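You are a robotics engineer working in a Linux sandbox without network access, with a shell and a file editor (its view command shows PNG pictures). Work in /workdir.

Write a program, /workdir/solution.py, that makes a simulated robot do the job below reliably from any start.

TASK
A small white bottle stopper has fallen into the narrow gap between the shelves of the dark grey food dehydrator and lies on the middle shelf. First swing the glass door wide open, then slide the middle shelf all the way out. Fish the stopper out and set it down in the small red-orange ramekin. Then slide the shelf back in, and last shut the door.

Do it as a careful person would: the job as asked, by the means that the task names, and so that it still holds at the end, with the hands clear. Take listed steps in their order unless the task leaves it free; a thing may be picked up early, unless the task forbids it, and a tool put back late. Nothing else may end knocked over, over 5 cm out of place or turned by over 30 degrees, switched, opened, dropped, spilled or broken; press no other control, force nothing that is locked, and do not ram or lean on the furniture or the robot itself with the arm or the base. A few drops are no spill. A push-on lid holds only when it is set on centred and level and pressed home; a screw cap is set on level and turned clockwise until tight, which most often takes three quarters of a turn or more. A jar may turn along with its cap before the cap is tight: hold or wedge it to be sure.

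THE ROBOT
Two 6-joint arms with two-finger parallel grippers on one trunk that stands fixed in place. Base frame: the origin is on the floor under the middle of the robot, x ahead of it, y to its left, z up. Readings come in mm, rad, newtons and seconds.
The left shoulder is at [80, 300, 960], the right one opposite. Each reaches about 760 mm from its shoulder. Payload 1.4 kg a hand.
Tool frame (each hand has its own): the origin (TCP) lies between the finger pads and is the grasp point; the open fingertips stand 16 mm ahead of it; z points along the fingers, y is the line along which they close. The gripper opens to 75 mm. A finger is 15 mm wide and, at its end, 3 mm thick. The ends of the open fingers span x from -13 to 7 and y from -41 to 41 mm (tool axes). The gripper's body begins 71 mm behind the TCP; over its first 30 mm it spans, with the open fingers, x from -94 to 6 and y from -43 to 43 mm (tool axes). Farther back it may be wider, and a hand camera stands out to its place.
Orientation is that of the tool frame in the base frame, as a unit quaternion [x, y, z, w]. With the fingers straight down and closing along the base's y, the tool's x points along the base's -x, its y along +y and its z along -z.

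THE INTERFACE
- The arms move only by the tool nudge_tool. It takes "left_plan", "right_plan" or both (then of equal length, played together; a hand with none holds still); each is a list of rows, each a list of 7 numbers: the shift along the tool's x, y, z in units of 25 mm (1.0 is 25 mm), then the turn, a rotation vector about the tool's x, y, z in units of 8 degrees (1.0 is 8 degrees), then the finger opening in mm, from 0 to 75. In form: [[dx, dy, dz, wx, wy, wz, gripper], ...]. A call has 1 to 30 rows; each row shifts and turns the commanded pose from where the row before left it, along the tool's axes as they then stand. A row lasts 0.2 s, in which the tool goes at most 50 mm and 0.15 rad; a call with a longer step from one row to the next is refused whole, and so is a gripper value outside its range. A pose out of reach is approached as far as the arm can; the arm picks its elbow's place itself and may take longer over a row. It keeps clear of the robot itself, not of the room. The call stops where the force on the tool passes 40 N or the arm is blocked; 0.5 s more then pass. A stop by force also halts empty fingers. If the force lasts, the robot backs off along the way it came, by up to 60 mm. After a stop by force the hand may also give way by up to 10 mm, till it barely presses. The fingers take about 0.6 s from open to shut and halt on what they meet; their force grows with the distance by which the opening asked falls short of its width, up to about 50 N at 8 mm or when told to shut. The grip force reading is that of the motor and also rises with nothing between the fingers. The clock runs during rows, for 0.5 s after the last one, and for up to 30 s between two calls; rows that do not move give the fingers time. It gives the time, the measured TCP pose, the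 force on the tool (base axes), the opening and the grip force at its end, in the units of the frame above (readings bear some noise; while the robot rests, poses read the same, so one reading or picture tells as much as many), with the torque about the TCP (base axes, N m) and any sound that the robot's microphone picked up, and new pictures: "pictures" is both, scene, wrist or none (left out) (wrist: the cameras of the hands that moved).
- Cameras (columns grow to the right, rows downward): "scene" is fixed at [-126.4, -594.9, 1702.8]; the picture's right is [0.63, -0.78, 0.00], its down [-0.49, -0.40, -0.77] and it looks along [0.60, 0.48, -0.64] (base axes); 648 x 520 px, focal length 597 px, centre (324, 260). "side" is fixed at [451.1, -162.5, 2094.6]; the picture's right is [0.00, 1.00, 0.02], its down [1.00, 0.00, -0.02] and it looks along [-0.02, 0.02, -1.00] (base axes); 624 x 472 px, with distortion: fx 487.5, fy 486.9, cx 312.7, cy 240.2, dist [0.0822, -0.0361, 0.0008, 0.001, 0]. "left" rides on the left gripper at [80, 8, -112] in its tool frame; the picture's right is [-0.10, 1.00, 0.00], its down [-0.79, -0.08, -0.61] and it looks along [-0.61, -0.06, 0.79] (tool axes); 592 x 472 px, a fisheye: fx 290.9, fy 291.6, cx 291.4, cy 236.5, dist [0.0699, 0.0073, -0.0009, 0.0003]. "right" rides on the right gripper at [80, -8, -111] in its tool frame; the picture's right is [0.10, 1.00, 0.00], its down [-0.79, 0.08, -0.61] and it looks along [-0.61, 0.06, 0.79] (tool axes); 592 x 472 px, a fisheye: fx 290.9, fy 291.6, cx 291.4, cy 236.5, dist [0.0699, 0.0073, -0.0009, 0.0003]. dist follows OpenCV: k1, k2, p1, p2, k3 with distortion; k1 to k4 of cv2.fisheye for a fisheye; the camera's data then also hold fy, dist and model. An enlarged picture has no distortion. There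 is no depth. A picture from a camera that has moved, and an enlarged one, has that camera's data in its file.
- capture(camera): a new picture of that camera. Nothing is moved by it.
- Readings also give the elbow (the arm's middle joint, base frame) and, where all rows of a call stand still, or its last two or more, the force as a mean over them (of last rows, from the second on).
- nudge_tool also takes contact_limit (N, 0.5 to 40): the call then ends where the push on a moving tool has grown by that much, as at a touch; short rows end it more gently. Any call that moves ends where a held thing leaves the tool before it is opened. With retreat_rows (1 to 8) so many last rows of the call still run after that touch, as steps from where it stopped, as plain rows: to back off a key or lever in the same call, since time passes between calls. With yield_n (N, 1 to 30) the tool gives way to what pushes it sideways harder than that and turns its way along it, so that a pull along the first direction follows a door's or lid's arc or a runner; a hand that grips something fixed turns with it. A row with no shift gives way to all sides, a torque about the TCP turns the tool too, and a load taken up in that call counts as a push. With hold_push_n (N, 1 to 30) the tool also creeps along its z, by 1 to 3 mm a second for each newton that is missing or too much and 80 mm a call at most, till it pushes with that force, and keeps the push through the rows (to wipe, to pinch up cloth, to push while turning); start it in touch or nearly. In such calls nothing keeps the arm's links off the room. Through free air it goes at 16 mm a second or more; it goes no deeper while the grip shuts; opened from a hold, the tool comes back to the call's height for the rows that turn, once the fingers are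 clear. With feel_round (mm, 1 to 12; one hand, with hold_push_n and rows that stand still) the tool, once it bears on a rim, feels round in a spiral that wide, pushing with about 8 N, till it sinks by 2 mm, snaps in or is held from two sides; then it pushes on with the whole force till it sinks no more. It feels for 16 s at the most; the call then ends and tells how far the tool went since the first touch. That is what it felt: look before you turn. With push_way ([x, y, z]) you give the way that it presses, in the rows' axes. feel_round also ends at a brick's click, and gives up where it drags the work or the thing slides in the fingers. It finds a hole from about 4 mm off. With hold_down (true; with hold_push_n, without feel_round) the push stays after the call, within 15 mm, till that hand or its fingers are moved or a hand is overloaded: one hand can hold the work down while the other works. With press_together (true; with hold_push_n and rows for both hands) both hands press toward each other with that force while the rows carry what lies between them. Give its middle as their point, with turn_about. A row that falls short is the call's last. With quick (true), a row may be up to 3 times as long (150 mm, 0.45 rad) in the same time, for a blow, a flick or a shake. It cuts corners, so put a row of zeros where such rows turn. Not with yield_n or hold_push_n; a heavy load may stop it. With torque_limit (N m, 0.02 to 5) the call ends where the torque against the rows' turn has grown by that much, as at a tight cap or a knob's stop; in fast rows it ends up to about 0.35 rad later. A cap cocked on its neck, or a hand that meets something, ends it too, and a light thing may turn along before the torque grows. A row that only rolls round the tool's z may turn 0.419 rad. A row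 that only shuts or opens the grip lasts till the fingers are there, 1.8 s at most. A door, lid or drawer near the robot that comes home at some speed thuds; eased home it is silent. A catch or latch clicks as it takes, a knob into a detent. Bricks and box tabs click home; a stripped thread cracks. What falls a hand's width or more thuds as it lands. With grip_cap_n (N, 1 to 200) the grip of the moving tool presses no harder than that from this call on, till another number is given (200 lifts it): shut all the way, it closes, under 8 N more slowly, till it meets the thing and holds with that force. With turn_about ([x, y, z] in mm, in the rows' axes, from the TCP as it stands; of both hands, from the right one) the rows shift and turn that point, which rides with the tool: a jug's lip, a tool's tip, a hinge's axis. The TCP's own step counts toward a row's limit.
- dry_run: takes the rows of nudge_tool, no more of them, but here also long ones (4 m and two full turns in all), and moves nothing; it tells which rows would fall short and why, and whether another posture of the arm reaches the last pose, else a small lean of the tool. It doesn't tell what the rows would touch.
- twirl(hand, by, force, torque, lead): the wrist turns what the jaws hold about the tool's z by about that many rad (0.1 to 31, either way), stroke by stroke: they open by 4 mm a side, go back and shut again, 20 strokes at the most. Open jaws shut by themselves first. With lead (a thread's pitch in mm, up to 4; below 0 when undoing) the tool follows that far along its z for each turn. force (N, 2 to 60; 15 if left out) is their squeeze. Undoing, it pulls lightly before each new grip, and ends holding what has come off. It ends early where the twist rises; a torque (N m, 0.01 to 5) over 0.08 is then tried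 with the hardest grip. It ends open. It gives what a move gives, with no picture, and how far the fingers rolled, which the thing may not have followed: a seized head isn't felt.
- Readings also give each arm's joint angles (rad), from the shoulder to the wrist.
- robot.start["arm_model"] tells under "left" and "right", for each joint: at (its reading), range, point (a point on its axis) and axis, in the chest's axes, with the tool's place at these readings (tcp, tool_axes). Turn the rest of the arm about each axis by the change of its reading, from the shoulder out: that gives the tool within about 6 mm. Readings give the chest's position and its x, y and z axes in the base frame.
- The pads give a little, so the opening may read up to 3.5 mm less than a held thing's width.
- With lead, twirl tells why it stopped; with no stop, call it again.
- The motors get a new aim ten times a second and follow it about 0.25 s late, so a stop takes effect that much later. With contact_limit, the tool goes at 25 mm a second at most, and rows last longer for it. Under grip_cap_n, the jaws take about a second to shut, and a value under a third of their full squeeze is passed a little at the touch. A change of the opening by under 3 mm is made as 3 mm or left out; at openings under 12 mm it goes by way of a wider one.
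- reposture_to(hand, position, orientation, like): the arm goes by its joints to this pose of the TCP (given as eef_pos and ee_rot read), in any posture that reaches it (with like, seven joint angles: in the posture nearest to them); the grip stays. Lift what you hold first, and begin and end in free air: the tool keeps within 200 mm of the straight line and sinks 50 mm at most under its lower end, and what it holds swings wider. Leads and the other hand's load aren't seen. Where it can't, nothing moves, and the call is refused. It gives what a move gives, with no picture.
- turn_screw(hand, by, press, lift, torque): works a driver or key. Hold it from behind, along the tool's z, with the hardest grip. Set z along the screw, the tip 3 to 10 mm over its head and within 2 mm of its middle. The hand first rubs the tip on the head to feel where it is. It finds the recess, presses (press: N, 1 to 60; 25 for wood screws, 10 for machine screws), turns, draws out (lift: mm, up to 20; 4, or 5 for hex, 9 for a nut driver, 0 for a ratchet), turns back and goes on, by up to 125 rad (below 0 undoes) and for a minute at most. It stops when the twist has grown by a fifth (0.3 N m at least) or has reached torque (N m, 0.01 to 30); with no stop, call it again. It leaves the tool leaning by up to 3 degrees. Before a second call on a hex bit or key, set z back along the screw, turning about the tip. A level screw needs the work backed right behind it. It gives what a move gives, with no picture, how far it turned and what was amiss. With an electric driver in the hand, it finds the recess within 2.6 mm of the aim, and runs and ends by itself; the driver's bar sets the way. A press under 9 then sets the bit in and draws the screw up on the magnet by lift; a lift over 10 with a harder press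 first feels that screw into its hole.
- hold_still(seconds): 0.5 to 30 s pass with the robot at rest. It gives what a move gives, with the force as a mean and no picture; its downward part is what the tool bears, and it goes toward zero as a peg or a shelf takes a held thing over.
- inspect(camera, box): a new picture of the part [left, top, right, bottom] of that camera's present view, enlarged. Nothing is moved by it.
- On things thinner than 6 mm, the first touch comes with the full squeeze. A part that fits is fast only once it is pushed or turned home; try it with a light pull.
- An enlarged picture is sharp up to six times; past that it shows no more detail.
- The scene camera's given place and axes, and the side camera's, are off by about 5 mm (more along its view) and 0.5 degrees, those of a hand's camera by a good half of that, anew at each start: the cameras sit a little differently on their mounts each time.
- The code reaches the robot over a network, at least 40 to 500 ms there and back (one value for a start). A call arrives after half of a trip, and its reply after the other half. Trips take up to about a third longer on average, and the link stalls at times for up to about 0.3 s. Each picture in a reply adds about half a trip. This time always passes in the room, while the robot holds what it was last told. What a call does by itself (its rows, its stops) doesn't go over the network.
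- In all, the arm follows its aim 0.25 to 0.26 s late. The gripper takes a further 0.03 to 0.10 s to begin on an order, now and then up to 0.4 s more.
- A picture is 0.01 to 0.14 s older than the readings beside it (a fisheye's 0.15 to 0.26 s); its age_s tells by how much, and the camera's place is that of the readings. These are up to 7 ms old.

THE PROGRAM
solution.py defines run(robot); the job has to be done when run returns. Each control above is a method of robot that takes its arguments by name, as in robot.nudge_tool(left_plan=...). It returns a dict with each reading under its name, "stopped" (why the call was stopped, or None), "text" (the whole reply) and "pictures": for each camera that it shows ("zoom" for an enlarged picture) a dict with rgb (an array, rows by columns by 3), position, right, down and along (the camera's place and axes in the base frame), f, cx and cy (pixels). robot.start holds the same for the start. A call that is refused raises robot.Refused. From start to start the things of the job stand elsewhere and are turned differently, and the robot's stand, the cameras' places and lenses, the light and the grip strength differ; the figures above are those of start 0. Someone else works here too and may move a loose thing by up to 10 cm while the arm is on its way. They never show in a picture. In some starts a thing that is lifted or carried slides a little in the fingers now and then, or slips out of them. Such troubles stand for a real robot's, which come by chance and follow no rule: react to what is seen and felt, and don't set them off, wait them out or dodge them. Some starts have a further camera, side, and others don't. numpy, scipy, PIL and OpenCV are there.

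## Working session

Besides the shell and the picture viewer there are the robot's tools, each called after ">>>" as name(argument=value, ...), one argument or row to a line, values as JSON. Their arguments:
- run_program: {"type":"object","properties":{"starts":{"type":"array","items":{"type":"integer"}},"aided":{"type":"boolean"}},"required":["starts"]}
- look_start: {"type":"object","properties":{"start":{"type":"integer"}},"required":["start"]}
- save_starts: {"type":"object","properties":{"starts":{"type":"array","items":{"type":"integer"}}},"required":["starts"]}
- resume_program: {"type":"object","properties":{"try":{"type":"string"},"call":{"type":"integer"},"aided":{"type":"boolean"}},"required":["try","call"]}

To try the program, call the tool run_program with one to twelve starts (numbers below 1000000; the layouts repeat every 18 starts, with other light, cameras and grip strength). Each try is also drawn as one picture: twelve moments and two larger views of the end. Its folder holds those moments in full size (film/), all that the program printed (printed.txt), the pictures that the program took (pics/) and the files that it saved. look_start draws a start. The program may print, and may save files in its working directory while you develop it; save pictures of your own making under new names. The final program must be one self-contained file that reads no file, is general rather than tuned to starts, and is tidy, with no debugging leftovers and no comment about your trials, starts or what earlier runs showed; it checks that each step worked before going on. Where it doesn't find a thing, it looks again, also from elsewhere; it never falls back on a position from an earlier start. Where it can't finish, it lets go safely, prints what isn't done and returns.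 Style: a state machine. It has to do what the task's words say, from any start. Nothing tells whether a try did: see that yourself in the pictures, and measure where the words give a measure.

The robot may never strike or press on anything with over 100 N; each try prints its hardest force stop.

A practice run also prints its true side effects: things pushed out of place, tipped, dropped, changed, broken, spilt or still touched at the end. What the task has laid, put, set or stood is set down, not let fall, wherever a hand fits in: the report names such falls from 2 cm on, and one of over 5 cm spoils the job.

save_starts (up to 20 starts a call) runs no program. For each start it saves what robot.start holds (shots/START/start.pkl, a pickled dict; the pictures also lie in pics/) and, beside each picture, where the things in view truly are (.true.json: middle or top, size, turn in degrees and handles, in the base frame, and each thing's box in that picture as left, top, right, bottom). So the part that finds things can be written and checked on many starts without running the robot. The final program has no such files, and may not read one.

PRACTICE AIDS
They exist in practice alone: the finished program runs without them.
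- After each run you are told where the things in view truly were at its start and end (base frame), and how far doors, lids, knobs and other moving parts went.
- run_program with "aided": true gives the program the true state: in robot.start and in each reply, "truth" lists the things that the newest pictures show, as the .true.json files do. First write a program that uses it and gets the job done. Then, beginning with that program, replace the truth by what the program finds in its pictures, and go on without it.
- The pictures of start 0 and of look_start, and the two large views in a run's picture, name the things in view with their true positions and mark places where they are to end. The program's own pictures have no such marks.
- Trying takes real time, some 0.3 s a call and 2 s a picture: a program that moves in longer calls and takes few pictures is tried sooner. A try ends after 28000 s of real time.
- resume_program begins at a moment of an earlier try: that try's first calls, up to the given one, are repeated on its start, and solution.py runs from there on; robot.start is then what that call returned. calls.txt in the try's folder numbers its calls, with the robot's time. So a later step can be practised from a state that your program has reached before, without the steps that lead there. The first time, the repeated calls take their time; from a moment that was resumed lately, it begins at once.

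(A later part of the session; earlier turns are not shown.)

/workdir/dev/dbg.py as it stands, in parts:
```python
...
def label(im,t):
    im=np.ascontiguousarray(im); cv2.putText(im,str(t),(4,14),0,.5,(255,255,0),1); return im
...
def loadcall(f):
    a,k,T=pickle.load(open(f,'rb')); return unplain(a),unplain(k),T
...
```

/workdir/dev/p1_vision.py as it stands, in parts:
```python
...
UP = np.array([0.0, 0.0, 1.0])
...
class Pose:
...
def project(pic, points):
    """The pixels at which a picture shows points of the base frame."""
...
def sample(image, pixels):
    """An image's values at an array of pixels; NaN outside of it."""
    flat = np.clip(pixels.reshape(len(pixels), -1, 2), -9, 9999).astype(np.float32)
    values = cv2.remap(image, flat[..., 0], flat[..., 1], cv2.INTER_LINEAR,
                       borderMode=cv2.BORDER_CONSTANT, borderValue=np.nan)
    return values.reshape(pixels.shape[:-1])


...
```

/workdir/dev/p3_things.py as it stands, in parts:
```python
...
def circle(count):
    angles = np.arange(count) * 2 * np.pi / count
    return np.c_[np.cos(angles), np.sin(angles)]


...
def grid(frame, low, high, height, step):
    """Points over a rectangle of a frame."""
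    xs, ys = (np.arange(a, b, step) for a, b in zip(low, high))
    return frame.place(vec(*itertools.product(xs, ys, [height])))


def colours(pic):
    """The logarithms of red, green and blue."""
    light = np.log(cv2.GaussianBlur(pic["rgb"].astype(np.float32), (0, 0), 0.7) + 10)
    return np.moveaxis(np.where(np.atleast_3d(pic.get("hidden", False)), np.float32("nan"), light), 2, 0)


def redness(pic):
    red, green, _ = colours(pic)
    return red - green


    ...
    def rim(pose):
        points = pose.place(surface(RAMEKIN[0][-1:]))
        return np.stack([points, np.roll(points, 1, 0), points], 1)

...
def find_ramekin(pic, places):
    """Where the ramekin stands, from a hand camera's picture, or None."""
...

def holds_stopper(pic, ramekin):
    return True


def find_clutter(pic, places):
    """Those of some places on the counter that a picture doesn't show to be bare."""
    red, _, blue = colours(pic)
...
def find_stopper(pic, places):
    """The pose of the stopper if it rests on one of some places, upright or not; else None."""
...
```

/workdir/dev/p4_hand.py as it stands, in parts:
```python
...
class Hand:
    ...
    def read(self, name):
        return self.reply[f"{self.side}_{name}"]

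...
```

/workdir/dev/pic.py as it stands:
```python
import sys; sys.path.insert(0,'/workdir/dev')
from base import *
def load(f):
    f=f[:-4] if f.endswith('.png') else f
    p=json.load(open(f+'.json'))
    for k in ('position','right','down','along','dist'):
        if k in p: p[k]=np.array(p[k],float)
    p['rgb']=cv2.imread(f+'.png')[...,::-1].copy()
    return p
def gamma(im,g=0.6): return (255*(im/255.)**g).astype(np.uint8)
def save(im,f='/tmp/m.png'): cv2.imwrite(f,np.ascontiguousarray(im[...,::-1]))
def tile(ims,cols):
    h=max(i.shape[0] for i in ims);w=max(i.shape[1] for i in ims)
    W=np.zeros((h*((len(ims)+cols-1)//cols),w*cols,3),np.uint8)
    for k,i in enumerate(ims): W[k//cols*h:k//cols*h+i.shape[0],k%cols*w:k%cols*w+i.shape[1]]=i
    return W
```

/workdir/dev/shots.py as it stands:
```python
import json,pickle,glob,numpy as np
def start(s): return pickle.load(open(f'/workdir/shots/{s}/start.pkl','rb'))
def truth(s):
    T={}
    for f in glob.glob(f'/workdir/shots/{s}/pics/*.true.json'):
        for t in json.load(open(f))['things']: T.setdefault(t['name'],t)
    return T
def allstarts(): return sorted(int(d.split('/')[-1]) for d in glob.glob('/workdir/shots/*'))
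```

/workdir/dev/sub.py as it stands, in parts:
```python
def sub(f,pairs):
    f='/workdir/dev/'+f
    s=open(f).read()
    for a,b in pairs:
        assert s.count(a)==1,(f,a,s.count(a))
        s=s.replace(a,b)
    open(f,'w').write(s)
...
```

```bash
cd /workdir; cat dev/p5_job.py; cat dev/zlog.py
```

```text
# ------------------------------------------------------------------ the job

SHELF_TOP = 112.0
MOST_VISITS = 5


class State(Enum):
    SURVEY = "find the dehydrator"
    PULL_DOOR = "pull the door ajar"
    PUSH_DOOR = "swing the door wide open"
    PULL_SHELF = "slide the middle shelf out"
    SEARCH = "find the stopper"
    PICK = "take the stopper"
    PLACE = "set the stopper down in the ramekin"
    PUSH_SHELF = "slide the shelf back in"
    SWING_DOOR = "swing the door back"
    SHUT_DOOR = "shut the door"
    DONE = "done"


STOPPER_STATES = (State.SEARCH, State.PICK, State.PLACE)


def box_distance(points, low, high):
    return np.linalg.norm(np.maximum(np.maximum(low - points, points - high), 0), axis=1).min()


class Job:
    """What is known of the scene, and for each state a method that returns the next state."""

    def __init__(self, robot):
        self.robot, self.left, self.right = robot, Hand(robot, "left"), Hand(robot, "right")
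        self.dryer, self.door, self.shelf = None, 0.0, 0.0
        self.stopper, self.ramekin, self.picked_at = None, None, None

    # places

    def at(self, point, *angles):
        """A tool pose in the dehydrator's frame."""
        return self.dryer @ Pose(vec(*point), tool_axes(*angles))

    def at_door(self, angle, out, radius, height, *angles):
        """A tool pose `out` before the door's glass and `radius` from its hinge."""
        return self.at(swung(vec(-out, -radius, height), angle), *angles)

    def facing(self, point, back, height, pitch):
        """A pose within reach from which the right hand looks at a point."""
        heading = self.right.heading_to(point)
        return self.right.drawn_in(Pose(point + yawed(heading) @ [-back, 0, height], tool_axes(heading, pitch)))

    def above(self, point):
        """A pose within reach from which the right hand, rolled on its side, looks down on a point."""
        heading = self.right.heading_to(point)
        return self.right.drawn_in(Pose(point + yawed(heading) @ [-70, -45, 185], tool_axes(heading, 22, -90)))

    def on_shelf(self, point):
        return self.dryer.local(point)[2] > SHELF_TOP - 30

    def room(self, pose, opening):
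        """How far the right hand, but for its fingertips, would be from dehydrator and counter."""
        points = np.concatenate(hand_points("right", opening))
        points = self.dryer.local(pose.place(points[points[:, 2] < -15]))
        out = vec(self.shelf, 0, 0)
        return min(box_distance(points, WALLS[0], HEAD[1]), box_distance(points, *TAB - out),
                   box_distance(points, RAIL[0] - out, RAIL[1] + [200, 0, 0]),
                   box_distance(swung(points, -self.door), *GLASS), points[:, 2].min())

    def counter(self, step):
        """Places at the counter's height that the right hand might reach."""
        places = grid(Pose(self.dryer.origin, np.eye(3)), (-200, -1000), (450, 400), 0, step)
        local = self.dryer.local(places)[:, :2]
        inside = ((local > WALLS[0, :2] - 15) & (local < WALLS[1, :2] + 15)).all(1)
        return places[~inside & (np.linalg.norm(places - self.right.shoulder, axis=1) < 880)]

    def rests(self, point):
        """Places around a point where the stopper might rest: on the shelf, or else on the counter."""
        if self.on_shelf(point):
            return grid(self.dryer, (25 - self.shelf, -275), (20, -20), SHELF_TOP, 3)
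        places = self.counter(4) + 4 * UP
        return places[np.linalg.norm((places - point)[:, :2], axis=1) < 190]

    # looking

    def fixed_pictures(self):
        return [self.robot.capture(camera=name)["pictures"][name]
                for name in ("scene", "side") if name in self.robot.start["pictures"]]

    def look(self, hand, doubt=1.0, door=0.1, shelf=0.1):
        """Correct a hand, the door's angle and the shelf's place by that hand's picture.

        The arguments tell how unsure each of the three is.
        """
        pic, unsure = hand.picture(), vec(12, 12, 12, 3, 3, 3)
        home, spread = np.r_[np.zeros(6), self.door, self.shelf], np.r_[unsure * doubt, door, shelf]
        fit = fit_hand(pic, self.dryer, home, spread)
        if fit.quality_of(0) < 0.42:
            fit = max((fit_hand(pic, self.dryer, home + np.r_[shift, np.zeros(5)], [*unsure * 1.3, door, shelf])
                       for shift in np.r_[np.zeros((1, 3)), 30 * np.eye(3), -30 * np.eye(3)]),
                      key=lambda fit: fit.quality)
        if fit.quality_of(0) < 0.42:
            raise Setback(f"the {hand.side} hand's camera doesn't make out the dehydrator")
        for view, travel in ((1, DOOR_TRAVEL), (2, SHELF_TRAVEL)):
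            if spread[5 + view] > 1 and fit.quality_of(view) < 0.45:
                part = np.arange(8) == 5 + view
                near = np.where(part, travel / 25, np.r_[unsure / 10, 0.1, 0.1])
                other = max((fit_hand(pic, self.dryer, np.where(part, value, fit.x), near)
                             for value in np.linspace(0, travel, 12)), key=lambda fit: fit.quality_of(view))
                if other.quality_of(view) > max(fit.quality_of(view) + 0.1, 0.42):
                    fit = other
        hand.correct(fit.x[:3], fit.x[3:6])
        self.door, self.shelf = np.clip(fit.x[6:], 0, (DOOR_TRAVEL, SHELF_TRAVEL))
        return corrected(pic, fit.x[:3], fit.x[3:6])

    def look_at(self, point):
        """The right hand's picture of a point, corrected by the dehydrator if that is on its shelf."""
        return self.look(self.right, 0.5) if self.on_shelf(point) else self.right.picture()

    def guess_ramekin(self, pics):
        guesses = [guess for pic in pics for guess in ramekin_guesses(pic, self.counter(8))]
        return max(guesses, key=lambda guess: guess[1])[0] if guesses else None

    def view_ramekin(self, pose):
        """Find the ramekin anew, near to where it was last seen, from a pose; gives the picture."""
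        self.right.travel(pose)
        pic = self.right.picture()
        self.ramekin = find_ramekin(pic, grid(Pose(self.ramekin, np.eye(3)), (-150, -150), (150, 150), 0, 6))
        if self.ramekin is None:
            raise Setback("the ramekin isn't to be seen")
        return pic

    # getting about

    def cross_over(self, to_shelf):
        """Take the right hand round the cabinet's corner if it isn't on the wanted side of it."""
        hand = self.right
        x, y, z = self.dryer.local(hand.pose.origin)
        if z < 150:
            hand.travel(hand.drawn_in(hand.pose.shifted((160 - z) * UP)))
        if to_shelf != (y > -300):
            hand.travel(self.at((-110, -375, 175), 10, 38))

    def back_off(self, hand):
        """After a setback: let go of all but the stopper, and draw back along the fingers."""
        if hand.load is not None and not 8 < hand.grip(0) < 36:
            hand.load = None
        if hand.load is None and hand.asked_opening == 0:
            hand.grip(min(hand.opening + 24, WIDE))
        hand.move(hand.pose.backed(50), step=12)

    def put_back(self):
        """Set a stopper that is still in the hand down where it was taken."""
        if self.right.load is not None:
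            self.cross_over(self.on_shelf(self.picked_at.origin))
            self.right.travel(self.picked_at.shifted(35 * UP))
            self.let_go(self.picked_at)

    def let_go(self, pose):
        hand = self.right
        hand.descend(pose)
        hand.grip(hand.opening + 12)
        hand.load = None
        hand.shift(yawed(hand.heading_to(pose.origin)) @ [-15, 0, 45], step=8)

    # the states

    def survey(self):
        for hand in (self.left, self.right):
            hand.calibrate()
        pics = self.fixed_pictures()
        self.dryer = find_dryer(pics)
        if self.dryer is None:
            raise Setback("the cameras don't show the dehydrator")
        self.ramekin = self.guess_ramekin(pics)
        for hand in (self.left, self.right):
            hand.travel(Pose(vec(*hand.pose.origin[:2], self.dryer.origin[2] + 120), tool_axes(0, 80)))
        self.left.travel(Pose(self.left.shoulder + [140, 240, 190], tool_axes(50, 50)))
        return State.PULL_DOOR

    def pull_door(self):
        hand, radius = self.right, -BAR[1]
        hand.travel(self.at_door(self.door, 150, 255, 125, 0, 25), opening=44)
        self.look(hand, 1.3, door=2 if self.door else 0.1)
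        if self.door > 25:
            return State.PUSH_DOOR
        hand.travel(self.at_door(self.door, 90, radius, 112, 0, 25))
        self.look(hand, 0.4)
        grasp = self.at_door(self.door, 35, radius, 112, 0, 25)
        hand.travel(grasp, step=12)
        hand.settle(grasp, 3)
        if not 5 < hand.grip(0) < 16:
            raise Setback("the door's handle isn't between the fingers")
        hand.move(*[self.at_door(angle, 31, radius, 112, 0, 25).shifted([-4, 0, 0])
                    for angle in np.linspace(self.door + 2, 42, 21)])
        x, y, _ = self.dryer.local(hand.pose.origin)
        angle = np.degrees(np.arctan2(-x, -y) - np.arctan2(35, radius))
        self.door = max(angle, 0.1) if 5 < hand.opening < 16 else 0.1
        hand.grip(30)
        hand.shift(self.dryer.axes @ [-45, 0, 0], step=12)
        return State.PUSH_DOOR if self.door > 25 else State.PULL_DOOR

    def push_door(self):
        hand = self.right
        if self.door < 70:
            if swung(self.dryer.local(hand.pose.origin), -self.door)[0] < 0:
                hand.travel(self.at_door(self.door, 45, 350, 125, 5, 35), self.at_door(self.door, 0, 365, 130, 10, 35))
            hand.travel(self.at_door(self.door, -85, 360, 140, 25, 35), opening=0)
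            self.look(hand, 0.6, door=4)
        if self.door < 25:
            return State.PULL_DOOR
        hand.travel(self.at_door(self.door, -85, 250, 140, 45, 22), opening=0)
        hand.move(*[self.at_door(angle, -23, 250, 140, np.interp(angle, (50, 110), (52, 62)), 22)
                    for angle in np.linspace(self.door, DOOR_TRAVEL + 2, int(DOOR_TRAVEL - self.door) // 3 + 2)])
        self.door = DOOR_TRAVEL - 1
        hand.travel(self.at_door(95, -50, 250, 140, 55, 25), self.at((-170, -170, 150), 40, 30), opening=52)
        self.look(hand, 0.6, door=4)
        return State.PULL_SHELF if self.door > DOOR_TRAVEL - 3 else State.PUSH_DOOR

    def slide_shelf(self, goal):
        """Take the middle shelf by its tab and slide it against a stop; True if it is seen there."""
        hand, way = self.right, self.dryer.axes[:, 0] * (1 if goal == 0 else -1)

        def grasp(out):
            return self.at(TAB.mean(0) - [out, 0, 0], 20, 0, 90)

        def clear_of_tab():
            out = self.shelf / SHELF_TRAVEL
            return grasp(self.shelf).backed(130 - 80 * out).shifted((15 + 70 * out) * UP)

        def to_go():
            return (grasp(goal).origin - hand.pose.origin) @ way

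        hand.travel(clear_of_tab(), opening=52, grip_cap_n=200)
        self.look(hand)
        hand.travel(grasp(self.shelf).backed(45))
        self.look(hand, 0.3)
        hand.travel(grasp(self.shelf), step=10)
        hand.settle(grasp(self.shelf), 3)
        if not 14 < hand.grip(0) < 26:
            raise Setback("the shelf's tab isn't between the fingers")
        if hand.shift(max(abs(goal - self.shelf) - 6, 1) * way, step=10):
            hand.lean(way, lambda gain: gain < 1.5 and to_go() < 5)
        self.shelf = abs(goal - np.clip(to_go(), 0, SHELF_TRAVEL))
        hand.move(hand.pose.shifted(4 * way), step=8)
        hand.grip(52)
        hand.travel(grasp(self.shelf).backed(45), step=12)
        hand.travel(clear_of_tab(), self.at((-170, -185, 200), 35, 35), opening=40)
        self.look(hand, door=3, shelf=3)
        return abs(self.shelf - goal) < 5

    def pull_shelf(self):
        return State.SEARCH if self.slide_shelf(SHELF_TRAVEL) else State.PULL_SHELF

    def search(self):
        """Look for the stopper in one place after another, beginning where the hand is."""
        hand = self.right
        views = [(self.dryer.place(vec(-100, -150, SHELF_TOP)), self.at((-170, -185, 200), 35, 35)),
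                 (self.dryer.place(vec(-100, -150, SHELF_TOP)), self.at((-200, -240, 215), 25, 45))]
        if self.picked_at is not None:
            views += [(spot, None) for spot in self.dryer.place(vec((-90, -380, 0), (60, -440, 0), (200, -450, 0),
                                                                     (-60, -600, 0)))]
            views.sort(key=lambda view: np.linalg.norm((view[0] - hand.pose.origin)[:2]))
        for spot, pose in views:
            self.cross_over(self.on_shelf(spot))
            hand.travel(pose or self.above(spot), opening=40)
            pic = self.look_at(spot)
            self.stopper = find_stopper(pic, self.rests(spot))
            if self.stopper is not None:
                return State.PICK
        raise Setback("the stopper isn't to be seen")

    def grasp_pose(self):
        """Where the hand takes the stopper: by its stem if it stands upright, else round its body."""
        for pitch, swing in itertools.product((45, 40, 35, 30, 25), (0, -15, -30, 15, 30)):
            grasp = self.grasp_with(tool_axes(self.right.heading_to(self.stopper.origin) + 5 + swing, pitch))
            if self.room(grasp, self.gape) > 6 and self.right.reaches(grasp.shifted(25 * UP).backed(15)):
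                return grasp
        raise Setback("the stopper lies out of reach")

    @property
    def gape(self):
        return 40 if self.stopper.axes[2, 2] > 0.8 else 56

    def grasp_with(self, axes):
        height, in_hand = (24, vec(-1.5, 0, 9)) if self.stopper.axes[2, 2] > 0.8 else (6, vec(1, 0, 3))
        return Pose(self.stopper.place(height * UP) - axes @ in_hand, axes)

    def pick(self):
        hand = self.right
        for _ in range(3):
            grasp, before = self.grasp_pose(), self.stopper.origin
            hand.travel(grasp.shifted(25 * UP).backed(15), opening=self.gape, step=20)
            self.stopper = find_stopper(self.look_at(before), self.rests(before))
            if self.stopper is None:
                raise Setback("the stopper is lost from view")
            if np.linalg.norm(self.stopper.origin - before) < 15:
                break
        else:
            raise Setback("the stopper isn't where it was seen")
        for last in (False, True):
            grasp = Pose(self.grasp_with(hand.pose.axes).origin, grasp.axes)
            if not last:
                hand.travel(grasp.shifted(2 * UP), step=8)
            hand.settle(grasp, 1.5)
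            if not last:
                seen, fit = fit_stopper(hand.picture(), self.stopper, (3, 3, 2, 1, 1, 0.01))
                self.stopper = seen if fit.quality > 0.5 else self.stopper
        self.picked_at = hand.pose
        hand.load = Pose(hand.pose.local(self.stopper.origin), hand.pose.axes.T @ self.stopper.axes)
        if hand.grip(0, grip_cap_n=20) > 19 and self.stopper.axes[2, 2] > 0.8:
            hand.load = None
            raise Setback("the fingers have shut on the stopper's body, not its stem")
        hand.shift(yawed(hand.heading_to(grasp.origin)) @ [-15, 0, 42], step=10)
        if not 8 < hand.opening < 36:
            raise Setback("the stopper isn't between the fingers")
        return State.PLACE

    def lowered(self, pose, clutter):
        """The pose moved up or down to where the stopper touches the ramekin or the hand nearly does."""
        fingers, rest = hand_points("right", self.right.opening + 10)
        stopper = self.right.load.place(np.concatenate([surface(part) for part in STOPPER]))
        lifts = []
        for points, margin in ((fingers, 3.5), (rest, 5), (stopper, -1)):
            points = pose.place(points)
            radius = np.linalg.norm((points - self.ramekin)[:, :2], axis=1)
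            ground = np.interp(radius, (20, 30, 37, 40, 49, 50), (10, 14, 24, 43, 43, 0))
            near = np.linalg.norm((points[:, None] - clutter)[..., :2], axis=2) < 15
            ground = np.where(near.any(1) & (radius > 90), 19, ground)
            lifts.append((self.ramekin[2] + ground + margin - points[:, 2]).max())
        return pose.shifted(max(lifts) * UP)

    def over_ramekin(self, heading, pitch, roll, short):
        axes = tool_axes(heading, pitch, roll)
        middle = self.ramekin + yawed(heading) @ [-short, 0, 35]
        return Pose(middle - axes @ self.right.load.place(8 * UP), axes)

    def release_pose(self, clutter):
        """The steepest pose in reach that holds the stopper as low in the ramekin as can be."""
        hand = self.right
        heading = next((heading for heading in hand.heading_to(self.ramekin) + np.arange(0, 30, 6)
                        if self.room(self.over_ramekin(heading, 25, 0, 0).shifted(40 * UP), 30) > 12), None)
        ladder = ((40, 0), (35, 0), (31, 0), (28, 2), (26, 5), (24, 7), (22, 9), (20, 11), (18, 13),
                  (15, 14), (12, 15), (8, 17), (4, 20))
        for pitch, short in ladder if heading is not None else ():
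            pose = min((self.lowered(self.over_ramekin(heading, pitch, roll, short), clutter)
                        for roll in (0, -10, 10, -20, 20, -30, 30, -40, 40)),
                       key=lambda pose: round(pose.origin[2] / 2))
            if hand.reaches(pose):
                return pose
        raise Setback("the ramekin stands out of reach")

    def place(self):
        hand = self.right
        self.cross_over(False)
        if self.ramekin is None:
            self.ramekin = self.guess_ramekin([*self.fixed_pictures(), hand.picture()])
        if self.ramekin is None:
            raise Setback("no camera shows the ramekin")
        pic = self.view_ramekin(self.facing(self.ramekin, 220, 160, 31))
        clutter = find_clutter(pic, grid(Pose(self.ramekin, np.eye(3)), (-260, -200), (0, 200), 0, 10))
        self.view_ramekin(self.facing(self.ramekin, 100, 125, 26))
        pose, before = self.release_pose(clutter), self.ramekin
        rise = max(18, before[2] + 88 - pose.origin[2])
        hand.travel(pose.shifted(yawed(hand.heading_to(before)) @ [-rise / 4, 0, rise]), step=15)
        seen, fit = fit_ramekin(hand.picture(), before, (3, 5, 6))
        if fit.quality_of(0) < 0.35 or np.linalg.norm((seen.origin - before)[:2]) > 15:
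            raise Setback("the ramekin isn't under the stopper")
        if hand.opening < 8:
            raise Setback("the stopper has left the fingers")
        self.ramekin = seen.origin
        self.let_go(self.lowered(Pose(pose.origin + seen.origin - before, hand.pose.axes), clutter))
        pic = self.view_ramekin(self.above(self.ramekin))
        return State.PUSH_SHELF if holds_stopper(pic, self.ramekin) else State.SEARCH

    def push_shelf(self):
        self.cross_over(True)
        self.right.travel(self.at((-170, -185, 200), 35, 35))
        self.look(self.right, shelf=3)
        return State.SWING_DOOR if self.slide_shelf(0.0) else State.PUSH_SHELF

    def swing_door(self):
        hand = self.left

        def touch(angle, out=4):
            return self.at_door(angle, out, 245, 200, *(np.interp(angle, (30, 110), ends)
                                                        for ends in ((-45, -58), (20, 28)))).backed(TIP)

        self.right.travel(self.at((-200, -420, 210), 15, 35))
        hand.travel(self.at_door(max(self.door, 75), 130, 250, 210, -30, 30), opening=0)
        self.look(hand, 1.3, door=2)
        hand.travel(touch(self.door, 30))
        hand.move(*[touch(angle) for angle in np.linspace(self.door, 30, 28)])
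        self.door = 31.0
        hand.travel(touch(40, 40), self.at_door(75, 60, 250, 220, -45, 30))
        self.look(hand, 0.6, door=4)
        hand.travel(Pose(hand.shoulder + [200, 100, 200], tool_axes(0, 50)))
        return State.SHUT_DOOR if self.door < 45 else State.SWING_DOOR

    def shut_door(self):
        hand = self.right

        def touch(angle, out=4):
            return self.at_door(angle, out, 262, 200, *(np.interp(angle, (0, 30), ends)
                                                        for ends in ((5, 10), (15, 22)))).backed(TIP)

        hand.travel(self.at_door(self.door, 70, 320, 200, 20, 30), opening=0)
        self.look(hand, 0.8, door=3)
        hand.travel(touch(self.door, 30))
        hand.clicked = False
        if hand.move(*[touch(angle) for angle in np.linspace(self.door, 3, 14)]) and not hand.clicked:
            hand.lean(self.dryer.axes[:, 0], lambda gain: hand.clicked)
        gap = 0 if hand.clicked else GLASS[0, 0] - self.dryer.local(hand.pose.place(TIP * UP))[0]
        self.door = np.degrees(max(gap, 0) / 262)
        hand.travel(touch(self.door, 50), self.at((-150, -330, 170), 25, 30))
        self.look(hand, 0.6, door=2)
        return State.DONE if gap < 5 and self.door < 3 else State.SHUT_DOOR


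def run(robot):
    job, state, visits, undone = Job(robot), State.SURVEY, Counter(), []
    while state is not State.DONE:
        visits[state] += 1
        _log('==', state)
        try:
            if visits[state] <= MOST_VISITS:
                state = getattr(job, state.name.lower())()
            elif state in STOPPER_STATES:
                undone.append(State.PLACE)
                state = State.PUSH_SHELF
                job.put_back()
            else:
                undone += list(State)[list(State).index(state):-1]
                break
        except (Setback, robot.Refused) as setback:
            print(f"Setback in trying to {state.value}: {setback}")
            job.back_off(job.left if state is State.SWING_DOOR else job.right)
            if state in STOPPER_STATES:
                state = State.SEARCH if job.right.load is None else State.PLACE
    print("Not done: " + "; ".join(step.value for step in undone) if undone else "The job is done.")


# ======== development logging
import pickle as _pk, time as _tm
np.set_printoptions(precision=1, suppress=True, linewidth=220)
_T = {}
_N = [0]
def _note(r):
    t = r.get('truth')
    for q in (t if isinstance(t, list) else (t or {}).get('things', [])): _T[q['name']] = q
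def _tr():
    return [_T.get(k, {}).get(v) for k, v in (('dehydrator door', 'now'), ('middle drying tray', 'now'), ('bottle stopper', 'centre'), ('bottle stopper', 'tilt'), ('ramekin', 'centre'))] if _T else ''
_LOG = open('log.txt', 'w')
def _log(*a): print(*a, file=_LOG, flush=True)
class _Robot:
    def __init__(s, r): s._r = r; s.start = r.start; s.Refused = r.Refused; _note(r.start)
    def __getattr__(s, n):
        def call(**k):
            r = getattr(s._r, n)(**k); _N[0] += 1; _note(r)
            if n == 'nudge_tool':
                h = 'left' if 'left_plan' in k else 'right'
                extra = [l for l in r['text'].split('\n') if not l.startswith(('stops so far', 'time', 'left_', 'right_', 'chest', 'right joints', 'left joints', 'truth'))]
                _log(_N[0], h[0], len(k[h + '_plan']), 't', r['time'], r[h + '_eef_pos'], 'F', r[h + '_contact_force'], 'g', r[h + '_opening'], r[h + '_grip_force'], _tr(), extra or '')
            elif n == 'dry_run': _log(_N[0], n, 'short' if 'fall short' in r['text'] else 'ok')
            elif n != 'hold_still': _log(_N[0], n, k, _tr())
            return r
        return call
def _spy(name, show):
    f = globals()[name]
    def g(*a, **k):
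        t = _tm.time(); out = f(*a, **k)
        _log('   ', name, show(out), '%.1fs' % (_tm.time() - t))
        def plain(v):
            if isinstance(v, Pose): return ('Pose', v.origin, v.axes)
            if isinstance(v, dict): return {q: plain(w) for q, w in v.items()}
            if isinstance(v, list): return [plain(w) for w in v]
            return v
        _pk.dump((plain(list(a)), plain(k), dict(_T)), open('%03d_%s.pkl' % (_N[0], name), 'wb'))
        return out
    globals()[name] = g
def _showfit(f): return '%s q %.2f %s' % (f.x, f.quality, [round(float(f.quality_of(i)), 2) for i in range(f.view.max() + 1)])
for _n in ('fit_hand', 'find_stopper', 'find_ramekin', 'camera_shift', 'find_dryer', 'find_clutter', 'holds_stopper'):
    if _n in globals(): _spy(_n, lambda o: _showfit(o) if isinstance(o, Fit) else o.origin if isinstance(o, Pose) else len(o) if getattr(o, 'ndim', 0) == 2 else o)
_fs = fit_stopper
def fit_stopper(*a):
    p, f = _fs(*a)
    if f.quality > .55: _log('       fit_stopper', p.origin, 'tilt', p.axes[:, 2] * 10, 'q %.2f' % f.quality)
    return p, f
_fr = fit_ramekin
def fit_ramekin(*a):
    p, f = _fr(*a); _log('       fit_ramekin', p.origin, _showfit(f)); return p, f
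_steer = Hand.steer
def _steer2(self, *a, **k):
    ok = _steer(self, *a, **k); _log('      at', self.pose.origin, 'lag', self.lag, '' if ok else 'STOP'); return ok
Hand.steer = _steer2
_grip = Hand.grip
def _grip2(self, o, **k):
    if self.load is not None and o > 0 and 'ramekin' in _T:
        _log('RELEASE true', np.subtract(_T['bottle stopper']['centre'], _T['ramekin']['centre']), 'pitch', -np.degrees(np.arcsin(self.pose.axes[2, 2])).round())
    return _grip(self, o, **k)
Hand.grip = _grip2
_DROP = [DROPS]
_travel = Hand.travel
_stage = [0]
def _travel2(self, *poses, **k):
    if _DROP[0] and self.load is not None:
        h = int(abs(self.robot.start['right_eef_pos'][1] * 10 + self.robot.start['left_eef_pos'][0] * 10)) % 6
        if _stage[0] == h // 2:
            _DROP[0] = 0; part = (0.15, 0.85)[h % 2]
            a, b = self.pose, poses[-1]
            self.move(Pose(a.origin + part * (b.origin - a.origin), a.axes @ turn(part * twist_between(a, b))))
            _log('DROP', h); _grip(self, 24); _grip(self, 0); raise Setback('practice drop')
        _stage[0] += 1
    return _travel(self, *poses, **k)
Hand.travel = _travel2
_run = run
def run(robot): _run(_Robot(robot))
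```

```bash
cd /workdir; cat dev/dbg.py; cat /tmp/t3.py; cat /tmp/t5.py; cat dev/sub.py; ls runs | tail -30; ls runs/021_start100001
```

```text
import sys,glob,json,pickle,time; sys.path.insert(0,'/workdir/dev')
exec(''.join(open(f).read() for f in sorted(glob.glob('/workdir/dev/p[0-9]_*.py'))))
from pic import load,gamma,save,tile
from shots import start,truth,allstarts
np.set_printoptions(precision=1,suppress=True,linewidth=200)
def draw(pic, segs, f=None, g=0.7, k=1, off=0, im=None):
    if im is None:
        im = (255 * (pic['rgb'] / 255.) ** g).astype(np.uint8)
        if k != 1: im = cv2.resize(im, None, fx=k, fy=k, interpolation=cv2.INTER_CUBIC)
    uv = (project(pic, segs[:,:2]) + .5) * k - .5
    for i, (a, b) in enumerate(uv):
        if not np.isfinite([a, b]).all() or abs(np.array([a, b])).max() > 5000: continue
        col = (0, 255, 255) if f is None else ((0, 255, 0) if f.support[i+off] > .35 else (255, 0, 0) if f.seen[i+off] else (0, 0, 255))
        a, b = a + (b - a) * .25, a + (b - a) * .75
        cv2.line(im, tuple(np.rint(a * 16).astype(int)), tuple(np.rint(b * 16).astype(int)), col, 1, cv2.LINE_AA, 4)
    return im
def label(im,t):
    im=np.ascontiguousarray(im); cv2.putText(im,str(t),(4,14),0,.5,(255,255,0),1); return im
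def unplain(v):
    if isinstance(v,tuple) and len(v)==3 and isinstance(v[0],str) and v[0]=='Pose': return Pose(v[1],v[2])
    if isinstance(v,dict): return {q:unplain(w) for q,w in v.items()}
    if isinstance(v,list): return [unplain(w) for w in v]
    return v
def loadcall(f):
    a,k,T=pickle.load(open(f,'rb')); return unplain(a),unplain(k),T
LAST={}
_ao=align_once
def align_once(views,*a):
    LAST['views']=list(views); return _ao(LAST['views'],*a)
def overlay(f,k=1.5,g=.55,view=0):
    pic,image,model=LAST['views'][view]
    im=(255*(pic['rgb']/255.)**g).astype(np.uint8)
    if 'hidden' in pic: im[pic['hidden']]=im[pic['hidden']]*[1,.7,1]
    im=cv2.resize(im,None,fx=k,fy=k,interpolation=cv2.INTER_CUBIC)
    im=draw(pic,np.concatenate([v[2](f.x) for v in LAST['views'] if v[0] is pic]),f,k=k,im=im)
    return np.ascontiguousarray(im[::-1,::-1]) if 'tool' in pic else im
exec(open('/workdir/dev/dbg.py').read())
ims=[]
for fn in sys.argv[1:]:
    a,k,T=loadcall(fn); p=a[0]
    im=gamma(p['rgb'],.7).copy(); im[p['hidden']]=im[p['hidden']]*[1,.8,1]
    ims.append(label(im[::-1,::-1],fn[5:]))
save(tile(ims,3))
exec(open('/workdir/dev/dbg.py').read())
ims=[]
for r in sys.argv[1:]:
  n=0; last=None
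  for fn in sorted(glob.glob(f'runs/{r}/*find_stopper.pkl'))[2:]:
    a,k,T=loadcall(fn); p=a[0]; c=np.array(T['bottle stopper']['centre'])
    if np.linalg.norm((a[1]-c)[:,:2],axis=1).min()>10 or abs(a[1][0,2]-c[2])>50: continue
    u,v=project(p,c)
    if not(0<u<592 and 0<v<472): continue
    if last is not None and np.linalg.norm(last-p['position'])<30: continue
    last=p['position']
    im=gamma(p['rgb'],.8).copy(); im[p['hidden']]=im[p['hidden']]*[1,.8,1]; cv2.circle(im,(int(u),int(v)),40,(0,255,0),1)
    ims.append(label(cv2.resize(im[::-1,::-1],None,fx=.75,fy=.75,interpolation=cv2.INTER_AREA),fn[9:-17]+' tilt %d'%T['bottle stopper']['tilt'])); n+=1
    if n==2: break
save(tile(ims,4))
def sub(f,pairs):
    f='/workdir/dev/'+f
    s=open(f).read()
    for a,b in pairs:
        assert s.count(a)==1,(f,a,s.count(a))
        s=s.replace(a,b)
    open(f,'w').write(s)
def between(f,a,b,new):
    f='/workdir/dev/'+f
    s=open(f).read(); i=s.index(a); j=s.index(b,i) if b else len(s)
    open(f,'w').write(s[:i]+new+s[j:])
016_start8
016_start9
017_start3
018_start3
019_start10
019_start11
019_start12
019_start13
019_start14
019_start15
019_start17
019_start3
020_start18
020_start22
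020_start23
020_start25
020_start28
020_start31
021_start100001
021_start123456
021_start200002
021_start234567
021_start300003
021_start345678
021_start400004
021_start500005
021_start600006
021_start700007
021_start800008
021_start900009
001_camera_shift.pkl
002_camera_shift.pkl
004_find_dryer.pkl
010_fit_hand.pkl
013_fit_hand.pkl
023_fit_hand.pkl
028_fit_hand.pkl
031_fit_hand.pkl
034_fit_hand.pkl
048_fit_hand.pkl
051_find_stopper.pkl
051_fit_hand.pkl
055_find_stopper.pkl
055_fit_hand.pkl
071_find_clutter.pkl
071_find_ramekin.pkl
075_find_ramekin.pkl
089_find_ramekin.pkl
089_holds_stopper.pkl
093_fit_hand.pkl
096_fit_hand.pkl
099_fit_hand.pkl
115_fit_hand.pkl
119_fit_hand.pkl
124_fit_hand.pkl
128_fit_hand.pkl
133_fit_hand.pkl
calls.txt
film
film.png
log.txt
pics
printed.txt
solution.py
```

```bash
cd /workdir; cat > /tmp/t6.py <<'E'
exec(open('/workdir/dev/dbg.py').read())
ims=[]
for fn in sorted(glob.glob('runs/021_*/*holds_stopper.pkl')):
    a,k,T=loadcall(fn); p,r=a
    u,v=project(p,r+25*UP).astype(int)
    im=p['rgb'].copy()
    ring=project(p,r+np.c_[44*circle(40),np.full(40,43)])
    for q in ring: cv2.circle(im,tuple(np.int32(q)),0,(0,255,0),-1)
    ring=project(p,r+np.c_[30*circle(40),np.full(40,15)])
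    for q in ring: cv2.circle(im,tuple(np.int32(q)),0,(0,0,255),-1)
    im=cv2.getRectSubPix(im,(160,160),(float(u),float(v)))
    ims.append(label(cv2.resize(im,None,fx=2,fy=2,interpolation=cv2.INTER_CUBIC),fn[9:-22]))
save(tile(ims,4))
E
python3 /tmp/t6.py
```

```text
(no output)
```

View /tmp/m.png

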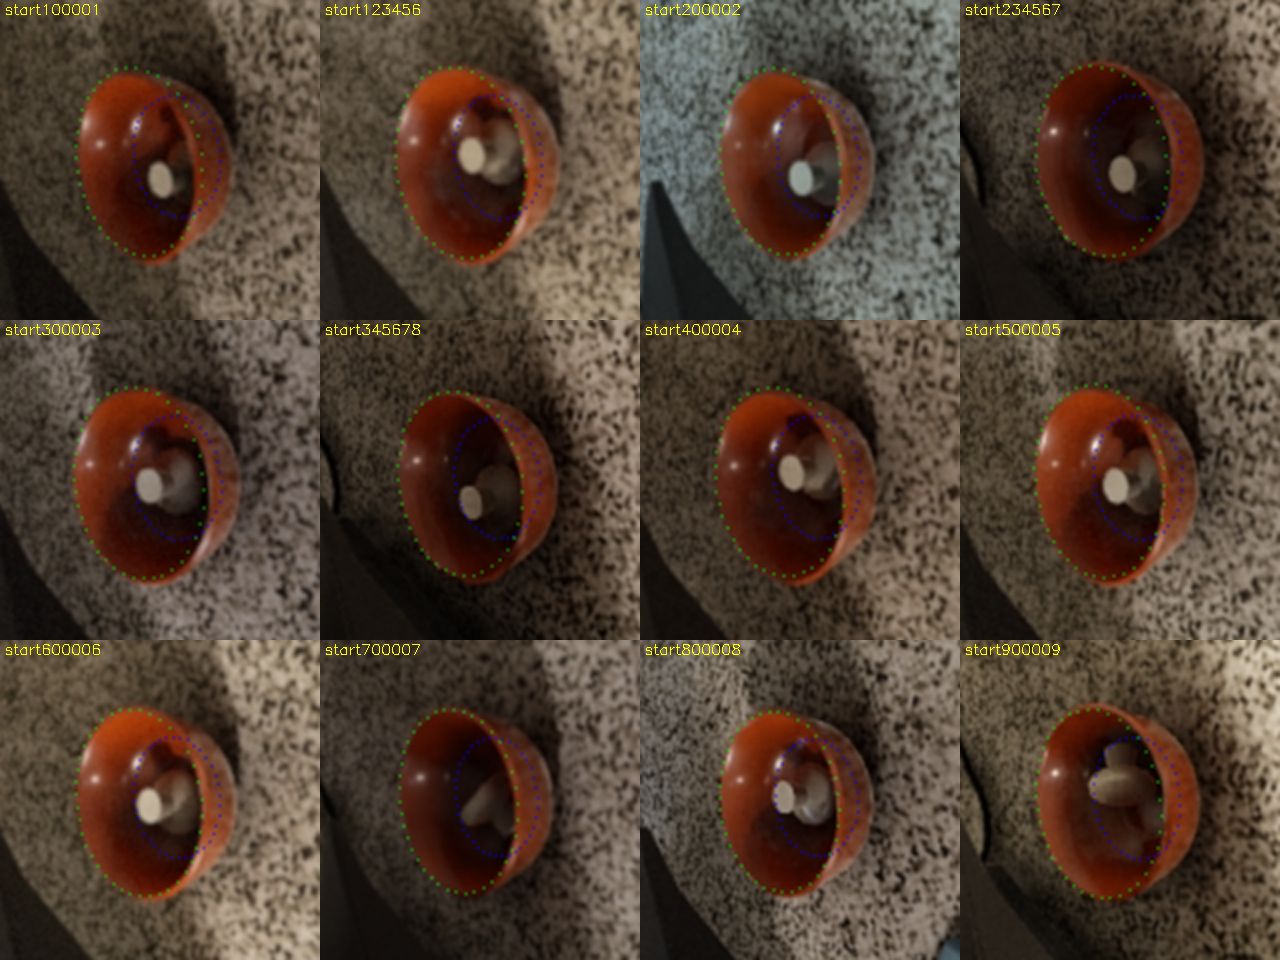

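```bash
cd /workdir; cat > /tmp/t7.py <<'E'
exec(open('/workdir/dev/dbg.py').read())
def inner(p,r,rad=38):
    pts=grid(Pose(r,np.eye(3)),(-40,-40),(40,40),43,1.5)
    pts=pts[np.linalg.norm((pts-r)[:,:2],axis=1)<rad]
    px=project(p,pts)
    R,G,B=colours(p)
    return sample(R-G,px),sample(G,px),np.nanmedian(R-G),np.nanmedian(G)
ims=[]
def show(p,r,t):
    u,v=project(p,r+25*UP).astype(int)
    R,G,B=colours(p)
    rd,g,m,mg=inner(p,r)
    im=cv2.getRectSubPix(p['rgb'],(120,120),(float(u),float(v)))
    r2=cv2.getRectSubPix(np.uint8(np.clip(np.nan_to_num(R-G-m)*200,0,255)),(120,120),(float(u),float(v)))
    ims.append(label(cv2.resize(np.hstack([gamma(im,.7),np.dstack([r2]*3)]),None,fx=1.3,fy=1.3),t))
    print(t,'med %.2f'%m,' '.join('%.2f'%np.mean(rd-m<th) for th in (.1,.15,.2,.25,.3)),'| pale+bright',' '.join('%.2f'%np.mean((rd-m<th)&(g>np.nanmedian(g)+.15)) for th in (.2,.3,.4)), 'nan %.2f'%np.isnan(rd).mean())
for fn in sorted(glob.glob('runs/021_*/*holds_stopper.pkl')):
    a,k,T=loadcall(fn); p,r=a; show(p,r,'F '+fn[14:-22])
n=0
for fn in sorted(glob.glob('runs/020_*/*find_stopper.pkl')):
    a,k,T=loadcall(fn); p=a[0]
    if 'ramekin' not in T: continue
    c=np.array(T['ramekin']['centre']); u,v=project(p,c)
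    if not(40<u<552 and 40<v<432) or np.linalg.norm(c-p['position'])>360 or p['hidden'][int(v),int(u)]: continue
    r=find_ramekin(p,grid(Pose(c-21*UP,np.eye(3)),(-100,-100),(100,100),0,6))
    if r is None: continue
    show(p,r,'E '+fn[14:-17]); n+=1
    if n==10: break
for fn in sorted(glob.glob('runs/021_*/*find_ramekin.pkl'))[1::3][:10]:
    a,k,T=loadcall(fn); p=a[0]; r=find_ramekin(*a); show(p,r,'E '+fn[14:-17])
save(tile(ims,4))
E
python3 /tmp/t7.py
```

```text
F 100001 med 0.10 0.05 0.07 0.08 0.09 0.10 | pale+bright 0.07 0.08 0.10 nan 0.00
F 123456 med 0.09 0.10 0.12 0.13 0.15 0.17 | pale+bright 0.13 0.16 0.19 nan 0.00
F 200002 med -0.07 0.06 0.08 0.09 0.10 0.11 | pale+bright 0.08 0.09 0.11 nan 0.00
F 234567 med 0.09 0.06 0.08 0.11 0.14 0.16 | pale+bright 0.09 0.12 0.13 nan 0.00
F 300003 med 0.08 0.09 0.11 0.13 0.14 0.15 | pale+bright 0.12 0.13 0.15 nan 0.00
F 345678 med 0.12 0.04 0.07 0.11 0.14 0.17 | pale+bright 0.10 0.15 0.16 nan 0.00
F 400004 med 0.12 0.08 0.10 0.11 0.13 0.14 | pale+bright 0.11 0.13 0.15 nan 0.00
F 500005 med 0.09 0.07 0.09 0.11 0.13 0.13 | pale+bright 0.09 0.11 0.12 nan 0.00
F 600006 med 0.09 0.08 0.10 0.13 0.15 0.16 | pale+bright 0.12 0.14 0.17 nan 0.00
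F 700007 med 0.10 0.02 0.04 0.08 0.11 0.14 | pale+bright 0.08 0.11 0.14 nan 0.00
F 800008 med 0.08 0.09 0.12 0.13 0.14 0.15 | pale+bright 0.13 0.15 0.17 nan 0.00
F 900009 med 0.07 0.02 0.05 0.08 0.11 0.14 | pale+bright 0.08 0.13 0.17 nan 0.00
E 18/085 med 0.13 0.01 0.02 0.02 0.03 0.04 | pale+bright 0.02 0.04 0.07 nan 0.00
E 18/089 med 0.14 0.00 0.00 0.01 0.01 0.01 | pale+bright 0.01 0.01 0.01 nan 0.00
E 18/112 med 0.13 0.01 0.02 0.02 0.03 0.04 | pale+bright 0.02 0.04 0.07 nan 0.00
E 18/120 med 0.14 0.00 0.00 0.01 0.01 0.01 | pale+bright 0.01 0.01 0.02 nan 0.00
E 18/125 med 0.13 0.01 0.02 0.02 0.03 0.04 | pale+bright 0.02 0.04 0.07 nan 0.00
E 18/129 med 0.14 0.00 0.00 0.01 0.01 0.01 | pale+bright 0.01 0.01 0.02 nan 0.00
E 18/160 med 0.13 0.01 0.02 0.02 0.03 0.04 | pale+bright 0.02 0.04 0.07 nan 0.00
E 18/168 med 0.14 0.00 0.00 0.00 0.01 0.01 | pale+bright 0.00 0.01 0.02 nan 0.00
E 22/087 med 0.11 0.01 0.02 0.02 0.03 0.04 | pale+bright 0.02 0.04 0.05 nan 0.00
E 22/096 med 0.12 0.01 0.02 0.02 0.03 0.04 | pale+bright 0.02 0.04 0.05 nan 0.00
E 100001/075 med 0.11 0.01 0.02 0.03 0.04 0.05 | pale+bright 0.03 0.05 0.08 nan 0.00
E 123456/074 med 0.10 0.02 0.03 0.04 0.06 0.08 | pale+bright 0.04 0.08 0.15 nan 0.00
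E 200002/070 med -0.06 0.02 0.03 0.04 0.05 0.07 | pale+bright 0.04 0.07 0.14 nan 0.00
E 234567/070 med 0.11 0.00 0.00 0.01 0.01 0.01 | pale+bright 0.01 0.01 0.03 nan 0.00
E 300003/075 med 0.09 0.03 0.05 0.06 0.08 0.09 | pale+bright 0.06 0.09 0.16 nan 0.00
E 345678/070 med 0.13 0.00 0.00 0.01 0.01 0.02 | pale+bright 0.01 0.02 0.03 nan 0.00
E 400004/069 med 0.13 0.02 0.03 0.04 0.05 0.07 | pale+bright 0.04 0.07 0.12 nan 0.00
E 500005/071 med 0.10 0.03 0.04 0.05 0.06 0.07 | pale+bright 0.05 0.07 0.11 nan 0.00
E 600006/075 med 0.10 0.03 0.04 0.05 0.06 0.08 | pale+bright 0.05 0.08 0.14 nan 0.00
E 700007/070 med 0.11 0.00 0.00 0.00 0.00 0.00 | pale+bright 0.00 0.00 0.01 nan 0.00
```

View /tmp/m.png

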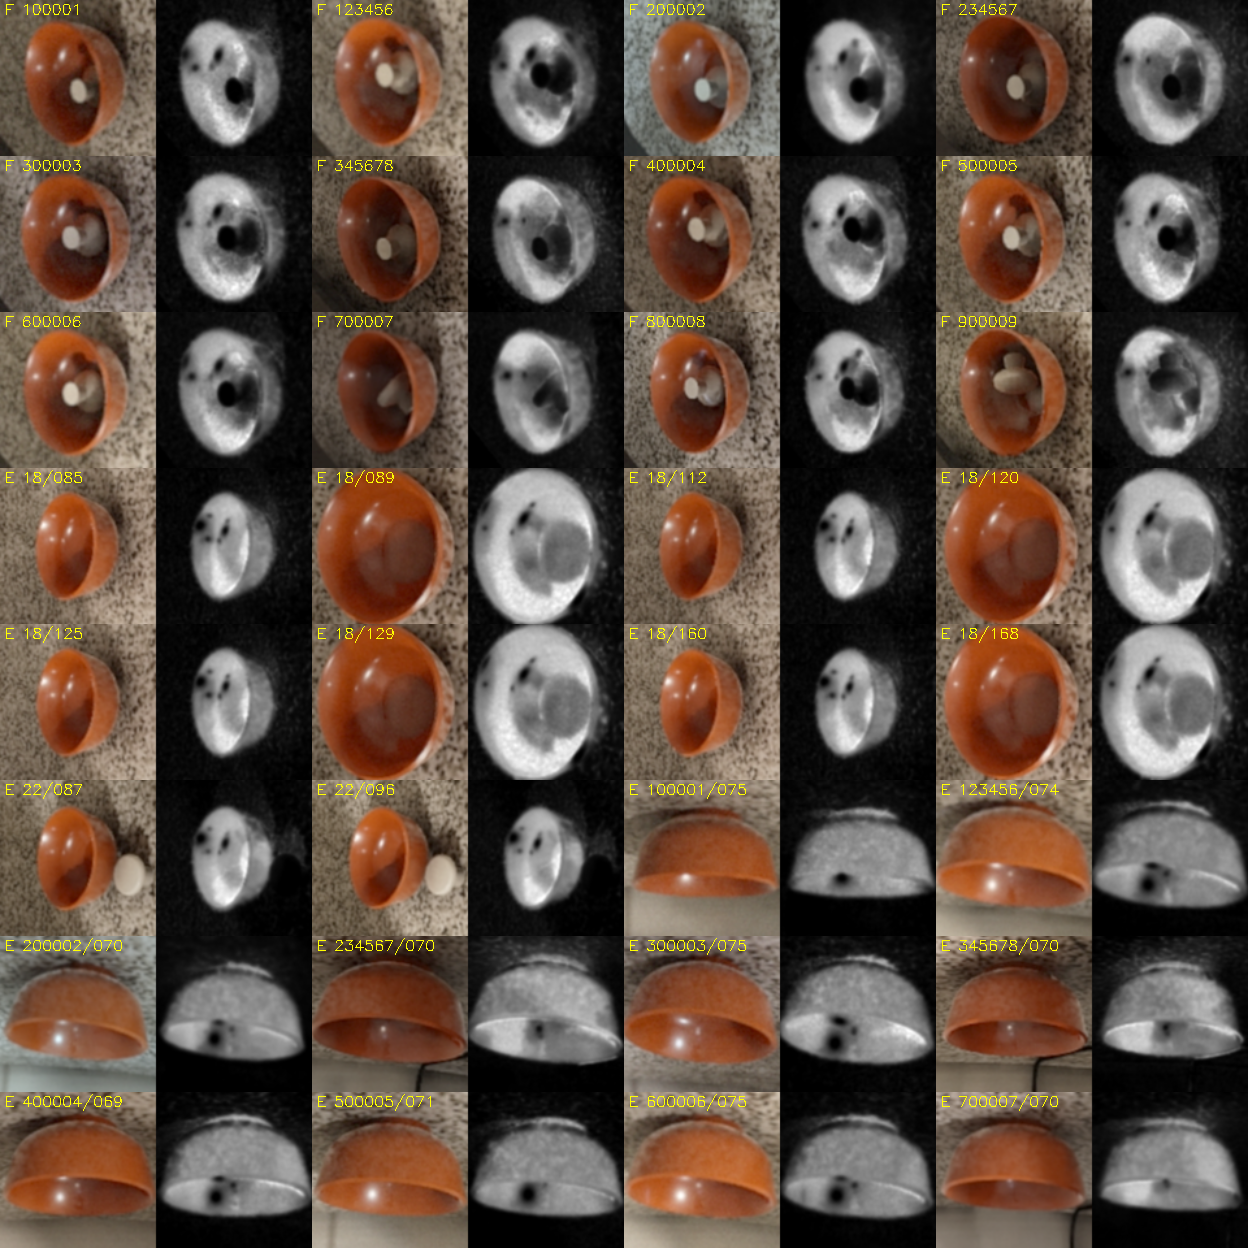

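```bash
cd /workdir; cp -r dev dev_021; cat > /tmp/e.py <<'E'
exec(open('/workdir/dev/sub.py').read())
sub('p3_things.py',[('''def holds_stopper(pic, ramekin):
    return True
''','''def holds_stopper(pic, ramekin):
    """Whether a picture from above shows a pale patch, wider than a glint, within the ramekin's rim."""
    pale = np.uint8(redness(pic) < np.nanmedian(redness(pic)) + 0.3)
    patches = cv2.morphologyEx(pale, cv2.MORPH_OPEN, np.ones((5, 5))).astype(np.float32)
    return np.nanmean(sample(patches, project(pic, disc(ramekin + 43 * UP, 37, 2)))) > 0.04
'''),
('''def colours(pic):''','''def disc(centre, radius, step):
    """Points over a level disc."""
    points = grid(Pose(centre, np.eye(3)), (-radius, -radius), (radius, radius), 0, step)
    return points[np.linalg.norm(points - centre, axis=1) < radius]


def colours(pic):''')])
E
python3 /tmp/e.py; cat > /tmp/t7.py <<'E'
exec(open('/workdir/dev/dbg.py').read())
def share(pic,ramekin):
    pale = np.uint8(redness(pic) < np.nanmedian(redness(pic)) + 0.3)
    patches = cv2.morphologyEx(pale, cv2.MORPH_OPEN, np.ones((5, 5))).astype(np.float32)
    return round(float(np.nanmean(sample(patches, project(pic, disc(ramekin + 43 * UP, 37, 2))))),3)
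print([share(*loadcall(fn)[0]) for fn in sorted(glob.glob('runs/021_*/*holds_stopper.pkl'))])
o=[]
for fn in sorted(glob.glob('runs/020_*/*find_stopper.pkl')):
    a,k,T=loadcall(fn); p=a[0]
    if 'ramekin' not in T: continue
    c=np.array(T['ramekin']['centre']); u,v=project(p,c)
    if not(40<u<552 and 40<v<432) or np.linalg.norm(c-p['position'])>360 or p['hidden'][int(v),int(u)]: continue
    r=find_ramekin(p,grid(Pose(c-21*UP,np.eye(3)),(-100,-100),(100,100),0,6))
    if r is not None: o.append(share(p,r))
print(o)
E
python3 /tmp/t7.py; python3 /tmp/t5.py 020_start18 020_start22 020_start23 020_start25 020_start28 020_start31
```

```text
[0.096, 0.156, 0.101, 0.146, 0.141, 0.154, 0.123, 0.117, 0.145, 0.127, 0.142, 0.124]
[0.02, 0.004, 0.019, 0.0, 0.022, 0.004, 0.017, 0.0, 0.021, 0.019, 0.021, 0.02, 0.0, 0.0, 0.0, 0.0, 0.003, 0.028, 0.005, 0.029, 0.003, 0.031, 0.003, 0.028, 0.0, 0.0, 0.0, 0.0, 0.024, 0.006, 0.0]
```

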